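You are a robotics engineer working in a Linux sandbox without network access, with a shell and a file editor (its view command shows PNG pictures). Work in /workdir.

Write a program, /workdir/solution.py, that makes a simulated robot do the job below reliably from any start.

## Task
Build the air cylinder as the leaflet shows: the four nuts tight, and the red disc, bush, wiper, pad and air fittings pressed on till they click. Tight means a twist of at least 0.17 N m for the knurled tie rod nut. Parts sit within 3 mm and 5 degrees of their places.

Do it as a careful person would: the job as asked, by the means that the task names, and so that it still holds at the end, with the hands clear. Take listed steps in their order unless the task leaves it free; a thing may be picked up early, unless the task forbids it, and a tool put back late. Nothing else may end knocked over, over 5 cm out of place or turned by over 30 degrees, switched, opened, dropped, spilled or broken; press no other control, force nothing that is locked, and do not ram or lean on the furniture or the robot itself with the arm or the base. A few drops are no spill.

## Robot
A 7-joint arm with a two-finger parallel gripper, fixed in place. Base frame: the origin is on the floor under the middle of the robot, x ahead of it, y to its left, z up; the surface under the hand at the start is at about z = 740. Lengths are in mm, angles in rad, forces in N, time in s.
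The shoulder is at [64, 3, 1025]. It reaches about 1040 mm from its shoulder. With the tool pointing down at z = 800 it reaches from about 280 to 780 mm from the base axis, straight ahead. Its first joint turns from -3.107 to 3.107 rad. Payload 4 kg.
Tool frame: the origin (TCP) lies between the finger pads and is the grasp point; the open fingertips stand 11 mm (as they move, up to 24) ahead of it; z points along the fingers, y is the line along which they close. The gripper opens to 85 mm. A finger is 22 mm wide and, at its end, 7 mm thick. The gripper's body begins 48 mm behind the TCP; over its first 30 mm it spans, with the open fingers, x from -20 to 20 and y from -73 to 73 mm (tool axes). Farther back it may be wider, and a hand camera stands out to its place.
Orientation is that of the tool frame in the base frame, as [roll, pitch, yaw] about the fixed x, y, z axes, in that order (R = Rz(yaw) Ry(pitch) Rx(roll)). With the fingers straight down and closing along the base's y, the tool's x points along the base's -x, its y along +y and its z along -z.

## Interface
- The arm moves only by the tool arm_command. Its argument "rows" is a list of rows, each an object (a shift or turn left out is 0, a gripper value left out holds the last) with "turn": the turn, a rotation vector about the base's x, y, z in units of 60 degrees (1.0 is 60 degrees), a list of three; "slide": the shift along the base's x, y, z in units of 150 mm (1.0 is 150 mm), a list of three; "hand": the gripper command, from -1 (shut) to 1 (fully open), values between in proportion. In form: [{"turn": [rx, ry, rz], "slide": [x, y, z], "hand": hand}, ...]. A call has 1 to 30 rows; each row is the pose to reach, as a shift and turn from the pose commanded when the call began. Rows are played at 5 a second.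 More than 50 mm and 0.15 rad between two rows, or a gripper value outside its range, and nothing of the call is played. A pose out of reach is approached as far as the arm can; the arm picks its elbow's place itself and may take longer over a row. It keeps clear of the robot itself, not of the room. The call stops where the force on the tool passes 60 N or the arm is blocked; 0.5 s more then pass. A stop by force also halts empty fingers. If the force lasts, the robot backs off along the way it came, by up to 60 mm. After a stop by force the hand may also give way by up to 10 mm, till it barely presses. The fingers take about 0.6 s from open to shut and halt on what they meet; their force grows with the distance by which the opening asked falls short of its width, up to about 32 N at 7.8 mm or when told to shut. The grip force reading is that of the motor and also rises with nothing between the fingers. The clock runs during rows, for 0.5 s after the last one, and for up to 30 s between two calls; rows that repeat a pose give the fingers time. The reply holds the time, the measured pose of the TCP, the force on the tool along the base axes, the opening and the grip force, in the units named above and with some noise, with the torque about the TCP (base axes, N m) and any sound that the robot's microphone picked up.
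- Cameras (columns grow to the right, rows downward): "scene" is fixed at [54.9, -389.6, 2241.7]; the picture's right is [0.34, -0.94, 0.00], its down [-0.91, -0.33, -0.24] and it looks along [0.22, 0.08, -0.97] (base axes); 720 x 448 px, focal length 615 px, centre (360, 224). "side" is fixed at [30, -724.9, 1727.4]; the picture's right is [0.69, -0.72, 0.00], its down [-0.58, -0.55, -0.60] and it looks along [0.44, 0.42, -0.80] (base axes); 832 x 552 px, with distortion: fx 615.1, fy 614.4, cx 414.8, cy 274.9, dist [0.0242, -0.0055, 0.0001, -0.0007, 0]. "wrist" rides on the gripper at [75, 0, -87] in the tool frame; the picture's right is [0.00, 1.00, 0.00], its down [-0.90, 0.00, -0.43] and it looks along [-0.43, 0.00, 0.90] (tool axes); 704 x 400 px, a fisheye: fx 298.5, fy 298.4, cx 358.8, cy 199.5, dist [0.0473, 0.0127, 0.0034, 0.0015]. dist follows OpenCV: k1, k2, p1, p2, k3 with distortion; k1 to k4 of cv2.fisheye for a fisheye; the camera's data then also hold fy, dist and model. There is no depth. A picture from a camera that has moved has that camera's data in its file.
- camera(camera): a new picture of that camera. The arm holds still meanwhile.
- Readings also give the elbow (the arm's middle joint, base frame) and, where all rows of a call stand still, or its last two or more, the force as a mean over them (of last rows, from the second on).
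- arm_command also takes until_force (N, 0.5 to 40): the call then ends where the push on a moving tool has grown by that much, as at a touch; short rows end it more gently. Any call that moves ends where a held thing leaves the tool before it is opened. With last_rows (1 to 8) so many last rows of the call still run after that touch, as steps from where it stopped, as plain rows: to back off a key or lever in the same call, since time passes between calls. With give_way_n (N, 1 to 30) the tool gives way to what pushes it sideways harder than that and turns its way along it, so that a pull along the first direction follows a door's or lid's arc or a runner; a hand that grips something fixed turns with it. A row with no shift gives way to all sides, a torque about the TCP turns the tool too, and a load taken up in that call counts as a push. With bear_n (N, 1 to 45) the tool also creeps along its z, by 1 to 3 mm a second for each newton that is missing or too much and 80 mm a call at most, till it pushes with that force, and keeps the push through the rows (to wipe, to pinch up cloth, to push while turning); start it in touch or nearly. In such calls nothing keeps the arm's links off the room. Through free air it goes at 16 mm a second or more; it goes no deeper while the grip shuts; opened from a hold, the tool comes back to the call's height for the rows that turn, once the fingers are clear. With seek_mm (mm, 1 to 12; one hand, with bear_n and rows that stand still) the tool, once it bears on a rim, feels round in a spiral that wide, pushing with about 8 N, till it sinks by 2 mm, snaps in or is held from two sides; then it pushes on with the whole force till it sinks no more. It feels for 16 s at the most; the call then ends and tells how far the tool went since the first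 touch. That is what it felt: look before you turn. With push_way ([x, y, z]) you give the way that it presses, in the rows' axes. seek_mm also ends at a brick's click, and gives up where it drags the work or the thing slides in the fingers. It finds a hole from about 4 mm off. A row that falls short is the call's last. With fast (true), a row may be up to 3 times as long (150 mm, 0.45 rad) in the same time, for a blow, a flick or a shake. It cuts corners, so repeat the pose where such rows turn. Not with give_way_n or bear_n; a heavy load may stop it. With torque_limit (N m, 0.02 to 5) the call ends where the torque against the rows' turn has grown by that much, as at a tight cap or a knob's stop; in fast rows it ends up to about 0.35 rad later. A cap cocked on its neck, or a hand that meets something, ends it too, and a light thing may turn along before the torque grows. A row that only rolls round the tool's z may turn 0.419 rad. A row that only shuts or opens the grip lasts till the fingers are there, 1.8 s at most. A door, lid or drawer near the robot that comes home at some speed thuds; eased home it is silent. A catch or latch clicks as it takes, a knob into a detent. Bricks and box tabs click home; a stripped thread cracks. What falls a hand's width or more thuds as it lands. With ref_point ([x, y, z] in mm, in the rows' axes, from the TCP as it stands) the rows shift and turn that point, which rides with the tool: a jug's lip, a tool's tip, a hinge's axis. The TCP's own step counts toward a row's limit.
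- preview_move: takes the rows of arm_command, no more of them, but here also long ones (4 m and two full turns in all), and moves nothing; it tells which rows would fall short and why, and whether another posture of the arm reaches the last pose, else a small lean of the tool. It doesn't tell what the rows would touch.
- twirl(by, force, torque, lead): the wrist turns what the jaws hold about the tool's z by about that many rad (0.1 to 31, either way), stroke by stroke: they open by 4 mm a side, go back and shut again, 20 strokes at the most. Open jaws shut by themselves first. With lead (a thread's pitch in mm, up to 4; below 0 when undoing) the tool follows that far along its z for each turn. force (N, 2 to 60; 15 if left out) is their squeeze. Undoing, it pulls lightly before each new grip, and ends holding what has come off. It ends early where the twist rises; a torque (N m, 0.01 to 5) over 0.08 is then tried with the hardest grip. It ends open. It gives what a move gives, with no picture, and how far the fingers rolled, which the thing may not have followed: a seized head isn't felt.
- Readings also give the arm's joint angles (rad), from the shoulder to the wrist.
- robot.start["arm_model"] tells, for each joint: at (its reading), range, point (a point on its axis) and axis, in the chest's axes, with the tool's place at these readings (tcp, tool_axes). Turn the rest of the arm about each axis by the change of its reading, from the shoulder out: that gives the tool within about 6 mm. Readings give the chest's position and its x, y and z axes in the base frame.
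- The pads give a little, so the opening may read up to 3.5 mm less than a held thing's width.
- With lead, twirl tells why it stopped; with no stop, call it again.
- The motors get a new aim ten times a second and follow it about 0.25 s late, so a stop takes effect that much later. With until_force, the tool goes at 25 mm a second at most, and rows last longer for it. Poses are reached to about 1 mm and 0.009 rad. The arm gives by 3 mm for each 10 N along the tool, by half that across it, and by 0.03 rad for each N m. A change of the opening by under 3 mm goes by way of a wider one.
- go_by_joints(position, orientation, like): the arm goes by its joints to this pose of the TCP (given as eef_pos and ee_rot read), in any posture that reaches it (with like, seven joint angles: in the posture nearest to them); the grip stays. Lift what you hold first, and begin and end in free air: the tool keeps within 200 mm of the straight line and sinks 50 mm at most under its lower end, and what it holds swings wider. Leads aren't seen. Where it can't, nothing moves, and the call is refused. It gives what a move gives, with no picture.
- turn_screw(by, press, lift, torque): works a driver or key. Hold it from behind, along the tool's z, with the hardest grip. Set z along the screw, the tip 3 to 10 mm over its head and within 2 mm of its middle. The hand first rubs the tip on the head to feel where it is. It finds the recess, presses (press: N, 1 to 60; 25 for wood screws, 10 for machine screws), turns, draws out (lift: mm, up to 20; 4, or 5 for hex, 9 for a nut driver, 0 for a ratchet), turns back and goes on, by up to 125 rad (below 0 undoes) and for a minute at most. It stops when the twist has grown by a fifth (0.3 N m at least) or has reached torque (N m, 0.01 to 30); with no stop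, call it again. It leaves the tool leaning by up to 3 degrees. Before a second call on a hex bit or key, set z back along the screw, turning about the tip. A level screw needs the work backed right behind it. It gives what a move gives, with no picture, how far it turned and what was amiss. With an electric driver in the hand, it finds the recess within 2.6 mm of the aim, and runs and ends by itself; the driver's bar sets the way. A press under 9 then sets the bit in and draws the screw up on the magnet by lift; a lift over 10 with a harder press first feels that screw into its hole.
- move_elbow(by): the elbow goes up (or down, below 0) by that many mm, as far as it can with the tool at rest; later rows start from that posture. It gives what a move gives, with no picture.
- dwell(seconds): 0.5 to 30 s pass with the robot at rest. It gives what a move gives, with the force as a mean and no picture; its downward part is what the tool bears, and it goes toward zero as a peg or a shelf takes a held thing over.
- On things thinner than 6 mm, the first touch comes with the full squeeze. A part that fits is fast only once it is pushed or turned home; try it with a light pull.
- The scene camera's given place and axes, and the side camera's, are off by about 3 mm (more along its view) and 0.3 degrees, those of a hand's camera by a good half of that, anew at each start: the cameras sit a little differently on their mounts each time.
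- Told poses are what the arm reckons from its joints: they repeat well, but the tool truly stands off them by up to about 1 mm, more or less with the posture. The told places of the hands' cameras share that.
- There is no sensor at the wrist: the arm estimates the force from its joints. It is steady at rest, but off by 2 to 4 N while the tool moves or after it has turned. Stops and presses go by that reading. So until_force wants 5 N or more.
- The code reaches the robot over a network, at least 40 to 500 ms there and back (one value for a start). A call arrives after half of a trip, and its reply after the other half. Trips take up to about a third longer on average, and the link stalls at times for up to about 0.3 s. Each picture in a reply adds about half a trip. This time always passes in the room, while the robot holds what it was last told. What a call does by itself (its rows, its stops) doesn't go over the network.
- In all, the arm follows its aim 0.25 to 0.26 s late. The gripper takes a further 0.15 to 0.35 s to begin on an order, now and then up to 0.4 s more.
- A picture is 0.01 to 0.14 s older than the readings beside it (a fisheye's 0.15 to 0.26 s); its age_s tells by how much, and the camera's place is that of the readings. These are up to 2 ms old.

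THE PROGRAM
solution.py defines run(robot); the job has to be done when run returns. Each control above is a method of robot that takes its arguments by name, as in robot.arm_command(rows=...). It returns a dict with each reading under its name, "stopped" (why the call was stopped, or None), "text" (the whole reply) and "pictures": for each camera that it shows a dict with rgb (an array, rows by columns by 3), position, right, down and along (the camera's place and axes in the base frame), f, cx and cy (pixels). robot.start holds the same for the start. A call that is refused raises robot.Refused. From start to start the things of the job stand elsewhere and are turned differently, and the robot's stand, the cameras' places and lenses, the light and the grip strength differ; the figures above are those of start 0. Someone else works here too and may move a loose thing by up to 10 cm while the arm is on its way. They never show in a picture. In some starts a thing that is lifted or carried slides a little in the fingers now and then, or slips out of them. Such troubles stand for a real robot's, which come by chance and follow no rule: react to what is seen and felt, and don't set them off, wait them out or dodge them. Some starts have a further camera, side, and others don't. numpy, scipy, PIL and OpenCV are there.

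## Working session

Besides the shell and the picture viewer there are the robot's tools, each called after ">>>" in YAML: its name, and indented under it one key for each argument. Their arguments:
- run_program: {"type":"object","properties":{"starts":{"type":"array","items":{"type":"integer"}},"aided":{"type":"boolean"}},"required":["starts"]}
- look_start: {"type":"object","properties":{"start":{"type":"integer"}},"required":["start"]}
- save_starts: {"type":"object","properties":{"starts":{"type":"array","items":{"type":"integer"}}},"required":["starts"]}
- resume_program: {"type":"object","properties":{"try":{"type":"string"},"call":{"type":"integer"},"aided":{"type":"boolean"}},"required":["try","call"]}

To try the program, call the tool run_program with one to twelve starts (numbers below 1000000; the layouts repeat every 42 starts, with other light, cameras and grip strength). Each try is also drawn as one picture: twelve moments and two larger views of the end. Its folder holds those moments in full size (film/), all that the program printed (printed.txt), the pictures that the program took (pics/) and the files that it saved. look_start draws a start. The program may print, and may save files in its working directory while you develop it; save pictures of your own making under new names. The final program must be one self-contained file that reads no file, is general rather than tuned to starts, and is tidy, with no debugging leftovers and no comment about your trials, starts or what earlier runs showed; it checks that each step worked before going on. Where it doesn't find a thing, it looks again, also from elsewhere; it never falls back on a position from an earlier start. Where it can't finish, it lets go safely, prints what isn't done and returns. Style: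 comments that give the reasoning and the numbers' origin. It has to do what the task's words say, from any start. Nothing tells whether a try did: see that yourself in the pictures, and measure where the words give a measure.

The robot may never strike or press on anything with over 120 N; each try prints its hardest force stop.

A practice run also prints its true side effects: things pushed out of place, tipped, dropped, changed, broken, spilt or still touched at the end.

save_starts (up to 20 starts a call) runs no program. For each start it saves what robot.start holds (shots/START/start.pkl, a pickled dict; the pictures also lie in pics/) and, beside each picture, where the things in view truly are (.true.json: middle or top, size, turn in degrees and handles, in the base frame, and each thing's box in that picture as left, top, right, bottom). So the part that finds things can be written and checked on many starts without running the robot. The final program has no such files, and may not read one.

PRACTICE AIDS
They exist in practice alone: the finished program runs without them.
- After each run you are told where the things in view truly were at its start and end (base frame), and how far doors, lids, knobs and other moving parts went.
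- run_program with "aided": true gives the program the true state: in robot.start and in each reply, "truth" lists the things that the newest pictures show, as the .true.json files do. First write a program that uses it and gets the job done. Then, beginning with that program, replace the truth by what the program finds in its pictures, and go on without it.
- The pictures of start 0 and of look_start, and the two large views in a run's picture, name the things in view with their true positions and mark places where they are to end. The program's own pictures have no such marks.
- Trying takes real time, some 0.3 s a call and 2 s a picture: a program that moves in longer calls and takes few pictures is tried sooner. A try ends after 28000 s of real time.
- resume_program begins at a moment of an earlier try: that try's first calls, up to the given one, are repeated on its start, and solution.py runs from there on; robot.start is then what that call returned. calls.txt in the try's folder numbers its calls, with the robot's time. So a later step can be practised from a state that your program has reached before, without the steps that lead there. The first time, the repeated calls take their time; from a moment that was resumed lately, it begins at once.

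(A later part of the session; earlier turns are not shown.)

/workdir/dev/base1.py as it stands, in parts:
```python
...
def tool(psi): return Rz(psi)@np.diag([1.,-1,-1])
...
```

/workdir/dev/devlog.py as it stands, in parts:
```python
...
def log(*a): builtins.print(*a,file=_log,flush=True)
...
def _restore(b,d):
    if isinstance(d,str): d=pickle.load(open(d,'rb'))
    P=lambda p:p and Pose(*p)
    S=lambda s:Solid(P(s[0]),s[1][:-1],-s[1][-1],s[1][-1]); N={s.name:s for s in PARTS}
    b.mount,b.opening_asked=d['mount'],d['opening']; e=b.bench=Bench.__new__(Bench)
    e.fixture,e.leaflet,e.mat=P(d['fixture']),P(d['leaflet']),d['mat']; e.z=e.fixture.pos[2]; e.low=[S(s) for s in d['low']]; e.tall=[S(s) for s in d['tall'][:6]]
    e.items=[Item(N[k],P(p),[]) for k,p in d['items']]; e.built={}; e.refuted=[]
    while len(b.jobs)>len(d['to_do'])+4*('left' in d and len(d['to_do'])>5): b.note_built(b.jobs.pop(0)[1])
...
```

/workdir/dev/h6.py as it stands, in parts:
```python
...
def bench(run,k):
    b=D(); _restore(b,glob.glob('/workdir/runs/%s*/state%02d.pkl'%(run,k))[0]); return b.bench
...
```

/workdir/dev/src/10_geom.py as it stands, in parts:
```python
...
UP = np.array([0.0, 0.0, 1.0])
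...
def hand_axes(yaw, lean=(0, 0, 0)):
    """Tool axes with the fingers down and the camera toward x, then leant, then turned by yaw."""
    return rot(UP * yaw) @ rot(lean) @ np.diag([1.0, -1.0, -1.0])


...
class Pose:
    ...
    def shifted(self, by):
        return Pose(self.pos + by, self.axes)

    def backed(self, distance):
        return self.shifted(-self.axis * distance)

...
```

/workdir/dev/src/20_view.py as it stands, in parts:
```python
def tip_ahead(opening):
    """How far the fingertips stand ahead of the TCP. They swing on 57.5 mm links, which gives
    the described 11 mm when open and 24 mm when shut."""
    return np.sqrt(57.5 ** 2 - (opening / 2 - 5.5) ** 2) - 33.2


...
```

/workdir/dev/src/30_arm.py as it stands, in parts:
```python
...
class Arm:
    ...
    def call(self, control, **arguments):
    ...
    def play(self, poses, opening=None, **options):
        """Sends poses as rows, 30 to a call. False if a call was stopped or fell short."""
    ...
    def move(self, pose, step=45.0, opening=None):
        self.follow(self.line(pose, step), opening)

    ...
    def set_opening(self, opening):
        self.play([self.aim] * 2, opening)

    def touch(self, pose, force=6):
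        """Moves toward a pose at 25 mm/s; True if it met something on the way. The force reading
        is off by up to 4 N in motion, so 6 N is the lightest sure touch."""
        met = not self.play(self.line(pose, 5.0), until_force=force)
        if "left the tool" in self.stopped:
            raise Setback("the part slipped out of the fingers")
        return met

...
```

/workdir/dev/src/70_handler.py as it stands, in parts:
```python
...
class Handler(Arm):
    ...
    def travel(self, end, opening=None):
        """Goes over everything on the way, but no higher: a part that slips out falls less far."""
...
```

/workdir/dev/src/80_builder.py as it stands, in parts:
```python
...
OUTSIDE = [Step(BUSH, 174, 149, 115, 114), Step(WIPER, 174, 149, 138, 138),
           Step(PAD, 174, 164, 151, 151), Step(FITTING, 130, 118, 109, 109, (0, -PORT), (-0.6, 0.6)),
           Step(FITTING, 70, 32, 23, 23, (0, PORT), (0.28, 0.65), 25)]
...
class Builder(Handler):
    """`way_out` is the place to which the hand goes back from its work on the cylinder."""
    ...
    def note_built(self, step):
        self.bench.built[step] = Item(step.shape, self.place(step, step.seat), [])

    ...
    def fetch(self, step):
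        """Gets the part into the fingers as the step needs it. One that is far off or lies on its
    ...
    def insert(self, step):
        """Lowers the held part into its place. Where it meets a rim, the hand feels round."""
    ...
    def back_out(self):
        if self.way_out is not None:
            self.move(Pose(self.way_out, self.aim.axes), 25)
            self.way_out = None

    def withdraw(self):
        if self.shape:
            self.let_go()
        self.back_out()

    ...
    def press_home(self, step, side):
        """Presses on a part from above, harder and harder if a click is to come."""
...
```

>>> run_program:
  starts: [0,1,3,4,10,14,23,31]
  aided: true

```text
start 0: the program ran to its end; ended at 286 s after 167 calls; force stops 0; side effects: none; picture: runs/030_start0/film.png
truly, at the start (base frame, mm): barrel seal middle [516.0, -38.0, 747.0], turned -99.0 degrees; piston rod middle [268.0, -316.0, 756.0], turned 75.0 degrees; piston seal middle [521.0, 56.0, 752.0], turned -94.0 degrees; sensor ring middle [627.0, 125.0, 743.0], turned -98.0 degrees; cushion ring middle [299.0, 27.0, 743.0], turned -77.0 degrees; cylinder barrel middle [582.0, -301.0, 772.0], turned 68.0 degrees; cylinder head middle [667.0, -541.0, 758.0], turned -14.0 degrees; retaining disc middle [430.0, -15.0, 752.0], turned -93.0 degrees; knurled tie rod nut middle [289.0, -271.0, 751.0], turned 58.0 degrees; knurled tie rod nut middle [591.0, -208.0, 751.0], turned -5.0 degrees; knurled tie rod nut middle [331.0, -169.0, 751.0], turned 103.0 degrees; knurled tie rod nut middle [276.0, -496.0, 751.0], turned -140.0 degrees; rod bush middle [279.0, -355.0, 752.0], turned -71.0 degrees; rod wiper ring middle [331.0, 148.0, 744.0], turned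 -101.0 degrees; pressure pad middle [337.0, -39.0, 752.0], turned -15.0 degrees; air fitting middle [505.0, -355.0, 755.0], turned -68.0 degrees
truly, at the end (base frame, mm): barrel seal middle [460.0, -200.0, 774.0], turned -99.0 degrees; piston rod middle [268.0, -316.0, 756.0], turned 75.0 degrees; piston seal middle [521.0, 56.0, 752.0], turned -94.0 degrees; sensor ring middle [627.0, 125.0, 743.0], turned -98.0 degrees; cushion ring middle [299.0, 27.0, 743.0], turned -77.0 degrees; cylinder barrel middle [582.0, -301.0, 772.0], turned 68.0 degrees; cylinder head middle [667.0, -541.0, 758.0], turned -14.0 degrees; retaining disc middle [430.0, -15.0, 752.0], turned -93.0 degrees; knurled tie rod nut middle [289.0, -271.0, 751.0], turned 58.0 degrees; knurled tie rod nut middle [591.0, -208.0, 751.0], turned -5.0 degrees; knurled tie rod nut middle [331.0, -169.0, 751.0], turned 103.0 degrees; knurled tie rod nut middle [276.0, -496.0, 751.0], turned -140.0 degrees; rod bush middle [279.0, -356.0, 752.0], turned -72.0 degrees; rod wiper ring middle [331.0, 148.0, 744.0], turned -101.0 degrees; pressure pad middle [337.0, -39.0, 752.0], turned -15.0 degrees; air fitting middle [505.0, -355.0, 755.0], turned -68.0 degrees
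Stopped: the piston rod is nowhere to be seen.
Not done: fit the piston rod.
Not done: fit the piston seal.
Not done: fit the sensor ring.
Not done: fit the retaining disc.
Not done: fit the cushion ring.
Not done: fit the cylinder barrel.
Not done: fit the cylinder head.
Not done: fit the tie rod nut.
Not done: fit the tie rod nut.
Not done: fit the tie rod nut.
Not done: fit the tie rod nut.
Not done: tighten the tie rod nut.
Not done: tighten the tie rod nut.
Not done: tighten the tie rod nut.
Not done: tighten the tie rod nut.
Not done: retighten the tie rod nut.
Not done: retighten the tie rod nut.
Not done: retighten the tie rod nut.
Not done: retighten the tie rod nut.
Not done: fit the rod bush.
Not done: fit the rod wiper ring.
Not done: fit the pressure pad.
Not done: fit the air fitting.
Not done: fit the air fitting.

start 1: the program ran to its end; ended at 1334 s after 512 calls; force stops 0; side effects: none; picture: runs/030_start1/film.png
truly, at the start (base frame, mm): barrel seal middle [378.0, 499.0, 750.0], turned -45.0 degrees; piston rod middle [704.0, -43.0, 808.0], turned 175.0 degrees; piston seal middle [376.0, 615.0, 744.0], turned -65.0 degrees; sensor ring middle [326.0, 689.0, 743.0], turned -69.0 degrees; cushion ring middle [282.0, 514.0, 743.0], turned -23.0 degrees; cylinder barrel middle [640.0, 327.0, 772.0], turned -171.0 degrees; cylinder head middle [746.0, 165.0, 758.0], turned 39.0 degrees; retaining disc middle [311.0, 431.0, 752.0], turned -45.0 degrees; knurled tie rod nut middle [553.0, 411.0, 751.0], turned -64.0 degrees; knurled tie rod nut middle [495.0, 51.0, 751.0], turned 133.0 degrees; knurled tie rod nut middle [432.0, 160.0, 751.0], turned -141.0 degrees; knurled tie rod nut middle [461.0, 474.0, 751.0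], turned 90.0 degrees; rod bush middle [371.0, 250.0, 752.0], turned 81.0 degrees; rod wiper ring middle [242.0, 633.0, 752.0], turned -67.0 degrees; pressure pad middle [45.0, 526.0, 752.0], turned 71.0 degrees; air fitting middle [527.0, 111.0, 755.0], turned -59.0 degrees
truly, at the end (base frame, mm): barrel seal middle [466.0, 326.0, 774.0], turned -45.0 degrees; piston rod middle [467.0, 325.0, 835.0], turned 79.0 degrees; piston seal middle [466.0, 325.0, 792.0], turned -166.0 degrees; sensor ring middle [466.0, 325.0, 799.0], turned -64.0 degrees; cushion ring middle [466.0, 325.0, 813.0], turned -27.0 degrees; cylinder barrel middle [466.0, 325.0, 808.0], turned -169.0 degrees; cylinder head middle [477.0, 315.0, 852.0], turned -46.0 degrees; retaining disc middle [467.0, 325.0, 806.0], turned -49.0 degrees; knurled tie rod nut middle [467.0, 368.0, 869.0], turned -102.0 degrees; knurled tie rod nut middle [509.0, 325.0, 869.0], turned 122.0 degrees; knurled tie rod nut middle [467.0, 283.0, 869.0], turned -158.0 degrees; knurled tie rod nut middle [424.0, 325.0, 869.0], turned 81.0 degrees; rod bush middle [466.0, 325.0, 866.0], turned 96.0 degrees; rod wiper ring middle [466.0, 325.0, 882.0], turned -67.0 degrees; pressure pad middle [467.0, 325.0, 903.0], turned 72.0 degrees; air fitting middle [426.0, 366.0, 778.0], turned -59.0 degrees

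start 3: the program ran to its end; ended at 1110 s after 453 calls; force stops 9, the hardest at 90 N; side effects: cy nut0 on the floor; picture: runs/030_start3/film.png
truly, at the start (base frame, mm): barrel seal middle [577.0, -49.0, 742.0], turned -92.0 degrees; piston rod middle [295.0, -81.0, 808.0], turned 48.0 degrees; piston seal middle [503.0, 145.0, 751.0], turned -62.0 degrees; sensor ring middle [612.0, 215.0, 743.0], turned -70.0 degrees; cushion ring middle [411.0, 129.0, 750.0], turned -82.0 degrees; cylinder barrel middle [524.0, -341.0, 772.0], turned -91.0 degrees; cylinder head middle [595.0, -465.0, 758.0], turned 103.0 degrees; retaining disc middle [422.0, 39.0, 752.0], turned -93.0 degrees; knurled tie rod nut middle [312.0, 87.0, 751.0], turned -2.0 degrees; knurled tie rod nut middle [432.0, -34.0, 751.0], turned -49.0 degrees; knurled tie rod nut middle [276.0, -376.0, 751.0], turned 75.0 degrees; knurled tie rod nut middle [271.0, -453.0, 751.0], turned 62.0 degrees; rod bush middle [358.0, -238.0, 752.0], turned -129.0 degrees; rod wiper ring middle [435.0, 195.0, 752.0], turned -99.0 degrees; pressure pad middle [353.0, 218.0, 752.0], turned 115.0 degrees; air fitting middle [347.0, -328.0, 755.0], turned 91.0 degrees
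truly, at the end (base frame, mm): barrel seal middle [460.0, -150.0, 774.0], turned -92.0 degrees; piston rod middle [460.0, -150.0, 835.0], turned 49.0 degrees; piston seal middle [460.0, -150.0, 792.0], turned -59.0 degrees; sensor ring middle [460.0, -150.0, 799.0], turned -75.0 degrees; cushion ring middle [460.0, -150.0, 813.0], turned -134.0 degrees; cylinder barrel middle [460.0, -149.0, 808.0], turned -96.0 degrees; cylinder head middle [461.0, -164.0, 852.0], turned -90.0 degrees; retaining disc middle [460.0, -150.0, 806.0], turned -95.0 degrees; knurled tie rod nut middle [184.0, 295.0, 11.0], turned 141.0 degrees; knurled tie rod nut middle [490.0, -120.0, 870.0], turned 81.0 degrees; knurled tie rod nut middle [430.0, -180.0, 870.0], turned -150.0 degrees; knurled tie rod nut middle [490.0, -180.0, 870.0], turned -129.0 degrees; rod bush middle [358.0, -238.0, 752.0], turned -129.0 degrees; rod wiper ring middle [435.0, 195.0, 752.0], turned -99.0 degrees; pressure pad middle [353.0, 218.0, 752.0], turned 115.0 degrees; air fitting middle [347.0, -328.0, 755.0], turned 91.0 degrees
Stopped: the arm did not get through (stopped in row 6: the force on the tool passed its limit at 86 N (the readings are from after the stop); the commanded pose is now the measured one).
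Not done: fit the tie rod nut.
Not done: tighten the tie rod nut.
Not done: tighten the tie rod nut.
Not done: tighten the tie rod nut.
Not done: tighten the tie rod nut.
Not done: retighten the tie rod nut.
Not done: retighten the tie rod nut.
Not done: retighten the tie rod nut.
Not done: retighten the tie rod nut.
Not done: fit the rod bush.
Not done: fit the rod wiper ring.
Not done: fit the pressure pad.
Not done: fit the air fitting.
Not done: fit the air fitting.

start 4: the program ran to its end; ended at 837 s after 432 calls; force stops 0; side effects: cy nut1 is still touched; picture: runs/030_start4/film.png
truly, at the start (base frame, mm): barrel seal middle [467.0, 566.0, 742.0], turned -44.0 degrees; piston rod middle [467.0, 140.0, 756.0], turned -7.0 degrees; piston seal middle [271.0, 648.0, 750.0], turned -43.0 degrees; sensor ring middle [321.0, 770.0, 743.0], turned -68.0 degrees; cushion ring middle [176.0, 517.0, 743.0], turned -37.0 degrees; cylinder barrel middle [773.0, 131.0, 772.0], turned -6.0 degrees; cylinder head middle [714.0, 271.0, 758.0], turned -54.0 degrees; retaining disc middle [311.0, 502.0, 752.0], turned -45.0 degrees; knurled tie rod nut middle [384.0, 236.0, 751.0], turned 50.0 degrees; knurled tie rod nut middle [269.0, 334.0, 751.0], turned 175.0 degrees; knurled tie rod nut middle [329.0, 394.0, 751.0], turned -170.0 degrees; knurled tie rod nut middle [634.0, 337.0, 751.0], turned 142.0 degrees; rod bush middle [544.0, 103.0, 752.0], turned 164.0 degrees; rod wiper ring middle [225.0, 495.0, 744.0], turned -46.0 degrees; pressure pad middle [392.0, 467.0, 752.0], turned -87.0 degrees; air fitting middle [556.0, 334.0, 755.0], turned 168.0 degrees
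truly, at the end (base frame, mm): barrel seal middle [466.0, 396.0, 774.0], turned -43.0 degrees; piston rod middle [467.0, 396.0, 835.0], turned -8.0 degrees; piston seal middle [467.0, 396.0, 792.0], turned -24.0 degrees; sensor ring middle [467.0, 396.0, 799.0], turned -62.0 degrees; cushion ring middle [467.0, 396.0, 813.0], turned -36.0 degrees; cylinder barrel middle [467.0, 396.0, 808.0], turned -7.0 degrees; cylinder head middle [478.0, 386.0, 852.0], turned -45.0 degrees; retaining disc middle [467.0, 396.0, 806.0], turned -57.0 degrees; knurled tie rod nut middle [467.0, 354.0, 870.0], turned -170.0 degrees; knurled tie rod nut middle [300.0, 401.0, 775.0], turned -119.0 degrees; knurled tie rod nut middle [467.0, 438.0, 870.0], turned -21.0 degrees; knurled tie rod nut middle [509.0, 396.0, 870.0], turned -96.0 degrees; rod bush middle [544.0, 103.0, 752.0], turned 164.0 degrees; rod wiper ring middle [225.0, 495.0, 744.0], turned -46.0 degrees; pressure pad middle [392.0, 467.0, 752.0], turned -87.0 degrees; air fitting middle [556.0, 334.0, 755.0], turned 168.0 degrees
Stopped: there is no room to put the tie rod nut down.
Not done: fit the tie rod nut.
Not done: tighten the tie rod nut.
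Not done: tighten the tie rod nut.
Not done: tighten the tie rod nut.
Not done: tighten the tie rod nut.
Not done: retighten the tie rod nut.
Not done: retighten the tie rod nut.
Not done: retighten the tie rod nut.
Not done: retighten the tie rod nut.
Not done: fit the rod bush.
Not done: fit the rod wiper ring.
Not done: fit the pressure pad.
Not done: fit the air fitting.
Not done: fit the air fitting.
The hand could not be taken clear: there is no room to put the tie rod nut down.

start 10: the program ran to its end; ended at 1285 s after 577 calls; force stops 0; side effects: none; picture: runs/030_start10/film.png
truly, at the start (base frame, mm): barrel seal middle [552.0, 16.0, 747.0], turned -89.0 degrees; piston rod middle [590.0, -396.0, 756.0], turned 51.0 degrees; piston seal middle [617.0, 139.0, 744.0], turned -124.0 degrees; sensor ring middle [698.0, 139.0, 743.0], turned -110.0 degrees; cushion ring middle [488.0, 130.0, 750.0], turned -93.0 degrees; cylinder barrel middle [605.0, -320.0, 772.0], turned -73.0 degrees; cylinder head middle [336.0, -531.0, 758.0], turned -6.0 degrees; retaining disc middle [477.0, 37.0, 752.0], turned -93.0 degrees; knurled tie rod nut middle [402.0, -78.0, 751.0], turned -106.0 degrees; knurled tie rod nut middle [615.0, -230.0, 751.0], turned -71.0 degrees; knurled tie rod nut middle [605.0, -63.0, 751.0], turned -64.0 degrees; knurled tie rod nut middle [375.0, 31.0, 751.0], turned 98.0 degrees; rod bush middle [379.0, -225.0, 752.0], turned -145.0 degrees; rod wiper ring middle [408.0, 140.0, 744.0], turned -87.0 degrees; pressure pad middle [341.0, 101.0, 752.0], turned 25.0 degrees; air fitting middle [605.0, -520.0, 755.0], turned 89.0 degrees
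truly, at the end (base frame, mm): barrel seal middle [510.0, -150.0, 774.0], turned -119.0 degrees; piston rod middle [510.0, -150.0, 836.0], turned 78.0 degrees; piston seal middle [510.0, -150.0, 792.0], turned -153.0 degrees; sensor ring middle [510.0, -150.0, 799.0], turned -105.0 degrees; cushion ring middle [510.0, -150.0, 813.0], turned -82.0 degrees; cylinder barrel middle [510.0, -149.0, 808.0], turned -75.0 degrees; cylinder head middle [510.0, -165.0, 852.0], turned -91.0 degrees; retaining disc middle [510.0, -150.0, 806.0], turned -104.0 degrees; knurled tie rod nut middle [480.0, -180.0, 869.0], turned -128.0 degrees; knurled tie rod nut middle [540.0, -180.0, 869.0], turned -61.0 degrees; knurled tie rod nut middle [540.0, -120.0, 869.0], turned -104.0 degrees; knurled tie rod nut middle [480.0, -120.0, 869.0], turned 96.0 degrees; rod bush middle [510.0, -150.0, 866.0], turned -111.0 degrees; rod wiper ring middle [510.0, -150.0, 882.0], turned -87.0 degrees; pressure pad middle [510.0, -150.0, 903.0], turned 25.0 degrees; air fitting middle [510.0, -92.0, 778.0], turned 88.0 degrees

start 14: the program ran to its end; ended at 588 s after 351 calls; force stops 0; side effects: cy cushion is still touched; picture: runs/030_start14/film.png
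truly, at the start (base frame, mm): barrel seal middle [379.0, 599.0, 748.0], turned -40.0 degrees; piston rod middle [310.0, 345.0, 808.0], turned 139.0 degrees; piston seal middle [342.0, 683.0, 744.0], turned -47.0 degrees; sensor ring middle [293.0, 738.0, 743.0], turned -58.0 degrees; cushion ring middle [246.0, 524.0, 743.0], turned -50.0 degrees; cylinder barrel middle [620.0, 403.0, 772.0], turned 118.0 degrees; cylinder head middle [693.0, 292.0, 758.0], turned -37.0 degrees; retaining disc middle [313.0, 496.0, 752.0], turned -46.0 degrees; knurled tie rod nut middle [221.0, 479.0, 751.0], turned -47.0 degrees; knurled tie rod nut middle [455.0, 155.0, 751.0], turned -22.0 degrees; knurled tie rod nut middle [385.0, 284.0, 751.0], turned 3.0 degrees; knurled tie rod nut middle [815.0, 357.0, 751.0], turned 74.0 degrees; rod bush middle [717.0, 73.0, 752.0], turned 25.0 degrees; rod wiper ring middle [226.0, 640.0, 744.0], turned -77.0 degrees; pressure pad middle [152.0, 507.0, 752.0], turned -166.0 degrees; air fitting middle [530.0, 321.0, 755.0], turned 119.0 degrees
truly, at the end (base frame, mm): barrel seal middle [466.0, 396.0, 774.0], turned -79.0 degrees; piston rod middle [467.0, 396.0, 835.0], turned 121.0 degrees; piston seal middle [467.0, 396.0, 792.0], turned -13.0 degrees; sensor ring middle [466.0, 396.0, 799.0], turned -59.0 degrees; cushion ring middle [319.0, 582.0, 780.0], turned -69.0 degrees; cylinder barrel middle [620.0, 403.0, 772.0], turned 118.0 degrees; cylinder head middle [693.0, 292.0, 758.0], turned -37.0 degrees; retaining disc middle [467.0, 396.0, 806.0], turned -46.0 degrees; knurled tie rod nut middle [221.0, 479.0, 751.0], turned -47.0 degrees; knurled tie rod nut middle [455.0, 155.0, 751.0], turned -22.0 degrees; knurled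 tie rod nut middle [385.0, 284.0, 751.0], turned 3.0 degrees; knurled tie rod nut middle [815.0, 357.0, 751.0], turned 74.0 degrees; rod bush middle [717.0, 73.0, 752.0], turned 25.0 degrees; rod wiper ring middle [226.0, 640.0, 744.0], turned -77.0 degrees; pressure pad middle [152.0, 507.0, 752.0], turned -166.0 degrees; air fitting middle [530.0, 321.0, 755.0], turned 119.0 degrees
Stopped: there is no room to put the cushion ring down.
Not done: fit the cushion ring.
Not done: fit the cylinder barrel.
Not done: fit the cylinder head.
Not done: fit the tie rod nut.
Not done: fit the tie rod nut.
Not done: fit the tie rod nut.
Not done: fit the tie rod nut.
Not done: tighten the tie rod nut.
Not done: tighten the tie rod nut.
Not done: tighten the tie rod nut.
Not done: tighten the tie rod nut.
Not done: retighten the tie rod nut.
Not done: retighten the tie rod nut.
Not done: retighten the tie rod nut.
Not done: retighten the tie rod nut.
Not done: fit the rod bush.
Not done: fit the rod wiper ring.
Not done: fit the pressure pad.
Not done: fit the air fitting.
Not done: fit the air fitting.
The hand could not be taken clear: there is no room to put the cushion ring down.

start 23: the program ran to its end; ended at 2325 s after 1185 calls; force stops 0; side effects: none; picture: runs/030_start23/film.png
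truly, at the start (base frame, mm): barrel seal middle [630.0, 41.0, 742.0], turned -103.0 degrees; piston rod middle [402.0, -276.0, 808.0], turned 46.0 degrees; piston seal middle [587.0, 155.0, 751.0], turned -87.0 degrees; sensor ring middle [663.0, 186.0, 743.0], turned -79.0 degrees; cushion ring middle [467.0, 167.0, 751.0], turned -59.0 degrees; cylinder barrel middle [384.0, -1.0, 772.0], turned -32.0 degrees; cylinder head middle [546.0, -447.0, 758.0], turned 88.0 degrees; retaining disc middle [474.0, 82.0, 752.0], turned -86.0 degrees; knurled tie rod nut middle [531.0, -228.0, 751.0], turned 156.0 degrees; knurled tie rod nut middle [318.0, -188.0, 751.0], turned 149.0 degrees; knurled tie rod nut middle [630.0, -202.0, 751.0], turned 75.0 degrees; knurled tie rod nut middle [599.0, -300.0, 751.0], turned 30.0 degrees; rod bush middle [378.0, -410.0, 752.0], turned 165.0 degrees; rod wiper ring middle [414.0, 251.0, 744.0], turned -101.0 degrees; pressure pad middle [356.0, 112.0, 752.0], turned -161.0 degrees; air fitting middle [628.0, -65.0, 747.0], turned 171.0 degrees
truly, at the end (base frame, mm): barrel seal middle [510.0, -100.0, 774.0], turned -133.0 degrees; piston rod middle [510.0, -100.0, 835.0], turned 78.0 degrees; piston seal middle [511.0, -100.0, 792.0], turned -57.0 degrees; sensor ring middle [510.0, -100.0, 799.0], turned -77.0 degrees; cushion ring middle [510.0, -100.0, 813.0], turned -43.0 degrees; cylinder barrel middle [510.0, -100.0, 808.0], turned -34.0 degrees; cylinder head middle [510.0, -115.0, 852.0], turned -91.0 degrees; retaining disc middle [510.0, -100.0, 806.0], turned -84.0 degrees; knurled tie rod nut middle [540.0, -70.0, 869.0], turned 118.0 degrees; knurled tie rod nut middle [540.0, -130.0, 869.0], turned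 142.0 degrees; knurled tie rod nut middle [480.0, -130.0, 869.0], turned 80.0 degrees; knurled tie rod nut middle [480.0, -70.0, 869.0], turned 25.0 degrees; rod bush middle [510.0, -100.0, 866.0], turned -172.0 degrees; rod wiper ring middle [510.0, -100.0, 882.0], turned -92.0 degrees; pressure pad middle [356.0, 112.0, 752.0], turned -161.0 degrees; air fitting middle [628.0, -65.0, 747.0], turned 171.0 degrees
Stopped: the rod wiper ring does not go home.
Not done: fit the rod wiper ring.
Not done: fit the pressure pad.
Not done: fit the air fitting.
Not done: fit the air fitting.

start 31: the program ran to its end; ended at 1672 s after 936 calls; force stops 0; side effects: none; picture: runs/030_start31/film.png
truly, at the start (base frame, mm): barrel seal middle [375.0, 574.0, 750.0], turned -42.0 degrees; piston rod middle [333.0, 280.0, 808.0], turned 49.0 degrees; piston seal middle [446.0, 614.0, 744.0], turned -24.0 degrees; sensor ring middle [365.0, 730.0, 743.0], turned -40.0 degrees; cushion ring middle [191.0, 546.0, 743.0], turned -64.0 degrees; cylinder barrel middle [672.0, 281.0, 772.0], turned 156.0 degrees; cylinder head middle [789.0, 148.0, 758.0], turned -92.0 degrees; retaining disc middle [311.0, 502.0, 752.0], turned -45.0 degrees; knurled tie rod nut middle [527.0, 497.0, 751.0], turned -12.0 degrees; knurled tie rod nut middle [206.0, 452.0, 751.0], turned -107.0 degrees; knurled tie rod nut middle [258.0, 354.0, 751.0], turned -112.0 degrees; knurled tie rod nut middle [412.0, 311.0, 751.0], turned 151.0 degrees; rod bush middle [328.0, 376.0, 752.0], turned 12.0 degrees; rod wiper ring middle [128.0, 515.0, 744.0], turned -42.0 degrees; pressure pad middle [460.0, 145.0, 752.0], turned -171.0 degrees; air fitting middle [576.0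, 316.0, 755.0], turned 21.0 degrees
truly, at the end (base frame, mm): barrel seal middle [466.0, 396.0, 774.0], turned -42.0 degrees; piston rod middle [467.0, 396.0, 835.0], turned 49.0 degrees; piston seal middle [467.0, 396.0, 792.0], turned -66.0 degrees; sensor ring middle [467.0, 396.0, 799.0], turned -36.0 degrees; cushion ring middle [467.0, 396.0, 813.0], turned -57.0 degrees; cylinder barrel middle [467.0, 396.0, 808.0], turned 155.0 degrees; cylinder head middle [477.0, 386.0, 852.0], turned -45.0 degrees; retaining disc middle [467.0, 396.0, 806.0], turned -59.0 degrees; knurled tie rod nut middle [424.0, 396.0, 869.0], turned -39.0 degrees; knurled tie rod nut middle [509.0, 396.0, 869.0], turned -136.0 degrees; knurled tie rod nut middle [467.0, 354.0, 869.0], turned -131.0 degrees; knurled tie rod nut middle [467.0, 438.0, 869.0], turned 151.0 degrees; rod bush middle [467.0, 396.0, 866.0], turned 13.0 degrees; rod wiper ring middle [467.0, 396.0, 882.0], turned -42.0 degrees; pressure pad middle [460.0, 145.0, 752.0], turned -171.0 degrees; air fitting middle [576.0, 316.0, 755.0], turned 21.0 degrees
Stopped: the rod wiper ring does not go home.
Not done: fit the rod wiper ring.
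Not done: fit the pressure pad.
Not done: fit the air fitting.
Not done: fit the air fitting.
```

```bash
cd /workdir/dev
./lk 030_start23 | sed -n '/JOB 20/,$p' | head -22; ./lk 030_start31 | sed -n '/JOB 20/,$p' | head -16
```

```text
JOB 20 fit rod bush after call 424 real 894
 hold rod bush | [-0.3 -0.1 0.2] -0.00 s=0.73 | [-0.4 0. 0.5] -0.00 s=0.59 | [-2.2 0.2 2.8] -0.00 s=0.55 
 #436 9 until=6 [510.1, -99.4, 894.7] y1.57 l-0.00 0.00 o 28.0 30.6 el -20 t 1099.5 FORCE ['heard: snap']
 foot 113.7 [ 0.53 -0.04]
JOB 21 fit rod wiper ring after call 438 real 914
 hold rod wiper ring | [-0. 0.1 0. ] 0.00 s=0.45 | [-0.1 0.1 0.1] -0.00 s=0.33 | [-5.1 0.2 7. ] -0.42 s=0.37 
 #453 4 until=6 [510.3, -100.3, 902.4] y1.57 l0.00 -0.00 o 27.2 30.0 el -36 t 1128.3 FORCE ['heard: snap, pop']
 foot 137.9 [0.3 0.23]
 seen rod wiper ring 1 [ 0.01 -0.23 1.52] tilt 0.2 s 0.62
 pressed 10 [ 0.45 -0.51 0.14]
 pressed 16 [ 0.65 -0.61 0.24]
 pressed 24 [ 1.05 -0.41 0.14]
 pressed 34 [ 1.35 -0.51 -0.26]
 seen rod wiper ring 1 [ 0.03 -0.51 2.19] tilt 0.1 s 0.60
 pressed 10 [-0.05 -0.21 0.04]
 pressed 16 [0.45 0.09 0.14]
 pressed 24 [0.45 0.09 0.14]
 pressed 34 [ 1.05 -0.21 0.04]
 seen rod wiper ring 1 [ 0.05 -0.14 1.99] tilt 0.1 s 0.61
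 pressed 10 [0.25 0.19 0.14]
 pressed 16 [0.65 0.49 0.24]
 pressed 24 [ 0.65 -0.11 0.34]
JOB 20 fit rod bush after call 447 real 870
 hold rod bush | [-0.4 0.7 0.2] 0.00 s=0.79 | [-0.5 0.7 0.4] 0.00 s=0.67 | [-1.1 0.7 1.4] 0.00 s=0.51 
 #460 9 until=6 [467.3, 396.2, 895.2] y2.36 l0.00 0.00 o 28.0 44.8 el -60 t 1033.2 FORCE ['heard: snap']
 foot 113.8 [0.89 0.48]
JOB 21 fit rod wiper ring after call 462 real 889
 hold rod wiper ring | [-0.5 0.5 0. ] 0.00 s=0.42 | [-0.2 0.5 -0.3] 0.00 s=0.30 | [-5.9 0.4 6.8] -0.43 s=0.27 
 foot 148.3 [0.23 0.84]
 #476 3 bear_=7 seek_=3 [467.3, 396.0, 902.6] y2.36 l-0.00 0.00 o 28.0 45.2 el -68 t 1058.7 SANK ['went: [-0.1, -0.4, -10.2]', 'heard: snap, pop']
 foot 137.9 [1.17 0.33]
 seen rod wiper ring 1 [-0.13 0.32 0.98] tilt 0.3 s 0.79
 pressed 10 [ 0.67 -0.11 0.14]
 pressed 16 [0.67 0.09 0.04]
 pressed 24 [ 0.77 0.19 -0.06]
 pressed 34 [ 0.87 0.19 -0.06]
 seen rod wiper ring 1 [ 0.13 -0.29 1.04] tilt 0.3 s 0.73
 pressed 10 [-0.33 0.29 -0.06]
```

```bash
cd /workdir/dev; cat > x4.py <<'EOF'
def run(robot):
    B=Builder(robot); _restore(B,'/workdir/runs/030_start23/state21.pkl'); s=OUTSIDE[1]; CUR[0]=s
    def T(tag):
        r=B.call('camera',camera='wrist')
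        log('NOTE',tag,[(t['name'],t['centre'][2]) for t in r['truth'] if 'bush' in t['name'] or 'wiper' in t['name']])
    def pull(tag):
        z=B.tool.pos[2]; F=[]
        for k in range(8):
            B.play([B.aim.shifted(UP*1.2)]*3); r=B.call('dwell',seconds=0.5); F.append((round(B.tool.pos[2]-z,1),r['contact_force'][2]))
            if 'pop' in B.sounds: break
        log('NOTE pull',tag,F,B.sounds); T('pulled')
    B.fetch(s)
    for k in range(4):
        B.insert(s); snd=B.sounds; B.sounds=''; T('in '+snd)
        B.set_opening(38); B.set_opening(14); pull(snd)
        B.back_out()
EOF
./mk x4.py
```

```text
(no output)
```

>>> resume_program:
  try: "runs/030_start23"
  call: 438
  aided: true

```text
start 23: the program ran to its end; ended at 1268 s after 115 calls; force stops 0; side effects: cy wiper is still touched; picture: runs/031_start23/film.png
truly, at the start (base frame, mm): barrel seal middle [630.0, 41.0, 742.0], turned -103.0 degrees; piston rod middle [402.0, -276.0, 808.0], turned 46.0 degrees; piston seal middle [587.0, 155.0, 751.0], turned -87.0 degrees; sensor ring middle [663.0, 186.0, 743.0], turned -79.0 degrees; cushion ring middle [467.0, 167.0, 751.0], turned -59.0 degrees; cylinder barrel middle [384.0, -1.0, 772.0], turned -32.0 degrees; cylinder head middle [546.0, -447.0, 758.0], turned 88.0 degrees; retaining disc middle [474.0, 82.0, 752.0], turned -86.0 degrees; knurled tie rod nut middle [531.0, -228.0, 751.0], turned 156.0 degrees; knurled tie rod nut middle [318.0, -188.0, 751.0], turned 149.0 degrees; knurled tie rod nut middle [630.0, -202.0, 751.0], turned 75.0 degrees; knurled tie rod nut middle [599.0, -300.0, 751.0], turned 30.0 degrees; rod bush middle [378.0, -410.0, 752.0], turned 165.0 degrees; rod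 wiper ring middle [414.0, 251.0, 744.0], turned -101.0 degrees; pressure pad middle [356.0, 112.0, 752.0], turned -161.0 degrees; air fitting middle [628.0, -65.0, 747.0], turned 171.0 degrees
truly, at the end (base frame, mm): barrel seal middle [510.0, -100.0, 774.0], turned -133.0 degrees; piston rod middle [510.0, -100.0, 835.0], turned 81.0 degrees; piston seal middle [510.0, -100.0, 792.0], turned -54.0 degrees; sensor ring middle [510.0, -99.0, 799.0], turned -73.0 degrees; cushion ring middle [510.0, -99.0, 813.0], turned -45.0 degrees; cylinder barrel middle [510.0, -99.0, 808.0], turned -34.0 degrees; cylinder head middle [510.0, -115.0, 852.0], turned -91.0 degrees; retaining disc middle [510.0, -100.0, 806.0], turned -81.0 degrees; knurled tie rod nut middle [540.0, -70.0, 869.0], turned 117.0 degrees; knurled tie rod nut middle [540.0, -130.0, 869.0], turned 142.0 degrees; knurled tie rod nut middle [480.0, -130.0, 869.0], turned 80.0 degrees; knurled tie rod nut middle [480.0, -70.0, 869.0], turned 25.0 degrees; rod bush middle [509.0, -98.0, 901.0], turned 179.0 degrees; rod wiper ring middle [509.0, -98.0, 917.0], turned -103.0 degrees; pressure pad middle [356.0, 112.0, 752.0], turned -161.0 degrees; air fitting middle [628.0, -65.0, 747.0], turned 171.0 degrees
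```

```bash
cd /workdir/dev; W=260 ./lk 031 | sed -e 's/np.float64//g' | grep -v " hold"
```

```text
 foot 148.5 [0.36 0.17]
 #13 3 bear_=7 seek_=3 [510.2, -99.8, 902.6] y1.57 l0.01 -0.00 o 27.2 30.5 el -34 t 1127.3 SANK ['went: [0.2, -0.7, -0.8]', 'heard: snap']
 foot 138.2 [1.11 0.22]
NOTE in snap [('rod bush', 866.0), ('rod wiper ring', 882.0)]
NOTE pull snap [((1.2), 0.2), ((1.9), -1.2), ((2.7), -2.1), ((4.4), -2.1), ((5.4), -1.1), ((6.8), -1.4), ((7.6), -1.9), ((9.1), -2.2)] 
NOTE pulled [('rod bush', 875.0), ('rod wiper ring', 891.0)]
 foot 138.0 [-0.12 0.27]
NOTE in [('rod bush', 866.0), ('rod wiper ring', 882.0)]
NOTE pull [((1.1), 0.3), ((2.2), -0.6), ((3.2), -0.8), ((4.1), -1.4), ((6.0), -2.1), ((6.9), -1.9), ((7.7), -1.9), ((9.2), -2.7)] 
NOTE pulled [('rod bush', 875.0), ('rod wiper ring', 891.0)]
 foot 138.2 [0.19 0.43]
NOTE in [('rod bush', 866.0), ('rod wiper ring', 882.0)]
NOTE pull [((1.1), 0.0), ((2.1), -1.7), ((3.1), -1.7), ((4.9), -0.9), ((5.8), -1.2), ((6.6), -1.0), ((8.0), -1.6), ((8.8), -0.6)] 
NOTE pulled [('rod bush', 875.0), ('rod wiper ring', 891.0)]
 foot 138.2 [0.32 0.33]
NOTE in [('rod bush', 866.0), ('rod wiper ring', 882.0)]
NOTE pull [((1.1), -0.8), ((2.1), -2.4), ((2.7), -2.5), ((4.2), -2.3), ((5.2), -2.6), ((6.6), -1.9), ((7.7), -1.7), ((9.3), -2.0)] 
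NOTE pulled [('rod bush', 875.0), ('rod wiper ring', 891.0)]
```

```bash
cd /workdir/dev; cat > x4.py <<'EOF'
def run(robot):
    B=Builder(robot); _restore(B,'/workdir/runs/030_start23/state21.pkl'); s=OUTSIDE[1]; CUR[0]=s
    def T(tag):
        r=B.call('camera',camera='wrist')
        log('NOTE',tag,[(t['name'],t['centre'][2]) for t in r['truth'] if 'bush' in t['name'] or 'wiper' in t['name']])
    def pull(st,n):
        B.sounds=''; p=B.bench.fixture*Pose(UP*(st.seat+st.shape.tips+tip_ahead(28)+.5),hand_axes(np.pi/2))
        B.travel(p.backed(40),40); B.touch(p); B.set_opening(14)
        z=B.tool.pos[2]; F=[]
        for k in range(n):
            B.play([B.aim.shifted(UP*1.2)]*3); r=B.call('dwell',seconds=0.5); F.append((float(round(B.tool.pos[2]-z,1)),r['contact_force'][2]))
            if 'pop' in B.sounds: break
        log('NOTE pull',st.shape.name,F,B.sounds); T('pulled'); B.touch(p); B.set_opening(40); B.move(p.backed(40))
    pull(OUTSIDE[0],2)
    B.fetch(s); s.release=142; s.seat=130; B.insert(s); s.seat=138; B.note_built(s); B.withdraw(); T('dropped')
    B.press_home(s,1); B.withdraw(); pull(s,2); pull(s,10)
    B.press_home(s,1); B.withdraw(); pull(s,2)
EOF
./mk x4.py
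```

```text
(no output)
```

>>> resume_program:
  try: "runs/030_start23"
  call: 438
  aided: true

```text
start 23: the program ran to its end; ended at 1235 s after 72 calls; force stops 0; side effects: none; picture: runs/032_start23/film.png
truly, at the start (base frame, mm): barrel seal middle [630.0, 41.0, 742.0], turned -103.0 degrees; piston rod middle [402.0, -276.0, 808.0], turned 46.0 degrees; piston seal middle [587.0, 155.0, 751.0], turned -87.0 degrees; sensor ring middle [663.0, 186.0, 743.0], turned -79.0 degrees; cushion ring middle [467.0, 167.0, 751.0], turned -59.0 degrees; cylinder barrel middle [384.0, -1.0, 772.0], turned -32.0 degrees; cylinder head middle [546.0, -447.0, 758.0], turned 88.0 degrees; retaining disc middle [474.0, 82.0, 752.0], turned -86.0 degrees; knurled tie rod nut middle [531.0, -228.0, 751.0], turned 156.0 degrees; knurled tie rod nut middle [318.0, -188.0, 751.0], turned 149.0 degrees; knurled tie rod nut middle [630.0, -202.0, 751.0], turned 75.0 degrees; knurled tie rod nut middle [599.0, -300.0, 751.0], turned 30.0 degrees; rod bush middle [378.0, -410.0, 752.0], turned 165.0 degrees; rod wiper ring middle [414.0, 251.0, 744.0], turned -101.0 degrees; pressure pad middle [356.0, 112.0, 752.0], turned -161.0 degrees; air fitting middle [628.0, -65.0, 747.0], turned 171.0 degrees
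truly, at the end (base frame, mm): barrel seal middle [510.0, -100.0, 774.0], turned -133.0 degrees; piston rod middle [510.0, -100.0, 835.0], turned 81.0 degrees; cylinder barrel middle [510.0, -99.0, 808.0], turned -34.0 degrees; cylinder head middle [510.0, -115.0, 852.0], turned -91.0 degrees; knurled tie rod nut middle [540.0, -70.0, 869.0], turned 117.0 degrees; knurled tie rod nut middle [540.0, -130.0, 869.0], turned 142.0 degrees; knurled tie rod nut middle [480.0, -130.0, 869.0], turned 80.0 degrees; knurled tie rod nut middle [480.0, -70.0, 869.0], turned 25.0 degrees; rod bush middle [510.0, -100.0, 867.0], turned 180.0 degrees; rod wiper ring middle [510.0, -100.0, 883.0], turned -105.0 degrees; pressure pad middle [356.0, 112.0, 752.0], turned -161.0 degrees; air fitting middle [628.0, -65.0, 747.0], turned 171.0 degrees; air fitting middle [646.0, -404.0, 755.0], turned -126.0 degrees; air cylinder leaflet middle [804.0, -96.0, 873.0], turned -84.0 degrees
```

```bash
cd /workdir/dev; W=260 ./lk 032 | grep -v " hold"
```

```text
NOTE pull rod bush [(0.0, -3.6), (0.0, -6.9)] 
NOTE pulled [('rod bush', 866.0), ('rod wiper ring', 744.0)]
 foot 141.6 [0.38 0.37]
NOTE dropped [('rod bush', 866.0), ('rod wiper ring', 883.0)]
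 #31 3 until=10 [510.6, -100.2, 910.2] y-1.57 l0.01 0.00 o 19.5 0.4 el 64 t 1157.5 FORCE ['heard: snap']
 pressed 10 [ 0.45 -0.51 0.14]
 #37 3 [510.4, -99.9, 904.4] y1.57 l-0.00 0.00 o 27.2 30.7 el -36 t 1172.5 ['heard: pop']
NOTE pull rod wiper ring [(1.3, 0.7)] pop
NOTE pulled [('rod bush', 866.0), ('rod wiper ring', 883.0)]
 #41 2 [510.2, -100.1, 903.2] y1.57 l-0.00 0.00 o 40.0 0.0 el -37 t 1177.2 ['heard: snap']
 #48 3 [510.1, -99.5, 905.2] y1.57 l-0.00 0.00 o 27.2 31.0 el -38 t 1188.6 ['heard: pop']
NOTE pull rod wiper ring [(0.0, -4.5), (2.1, -0.5)] pop
NOTE pulled [('rod bush', 866.0), ('rod wiper ring', 884.0)]
 #51 1 until=6 [510.1, -99.4, 902.7] y1.57 l-0.00 0.00 o 27.2 31.0 el -37 t 1191.6 ['heard: snap']
 pressed 10 [-0.45 -0.01 0.24]
 pressed 16 [ 0.15 -0.11 0.24]
 #58 3 until=24 [510.2, -100.1, 910.1] y-1.57 l-0.00 0.00 o 20.8 0.1 el 63 t 1209.2 FORCE ['heard: pop']
 pressed 24 [ 0.05 -0.41 0.04]
 pressed 34 [ 0.45 -0.31 0.04]
NOTE pull rod wiper ring [(1.2, 1.2), (2.0, 0.3)] 
NOTE pulled [('rod bush', 868.0), ('rod wiper ring', 884.0)]
```

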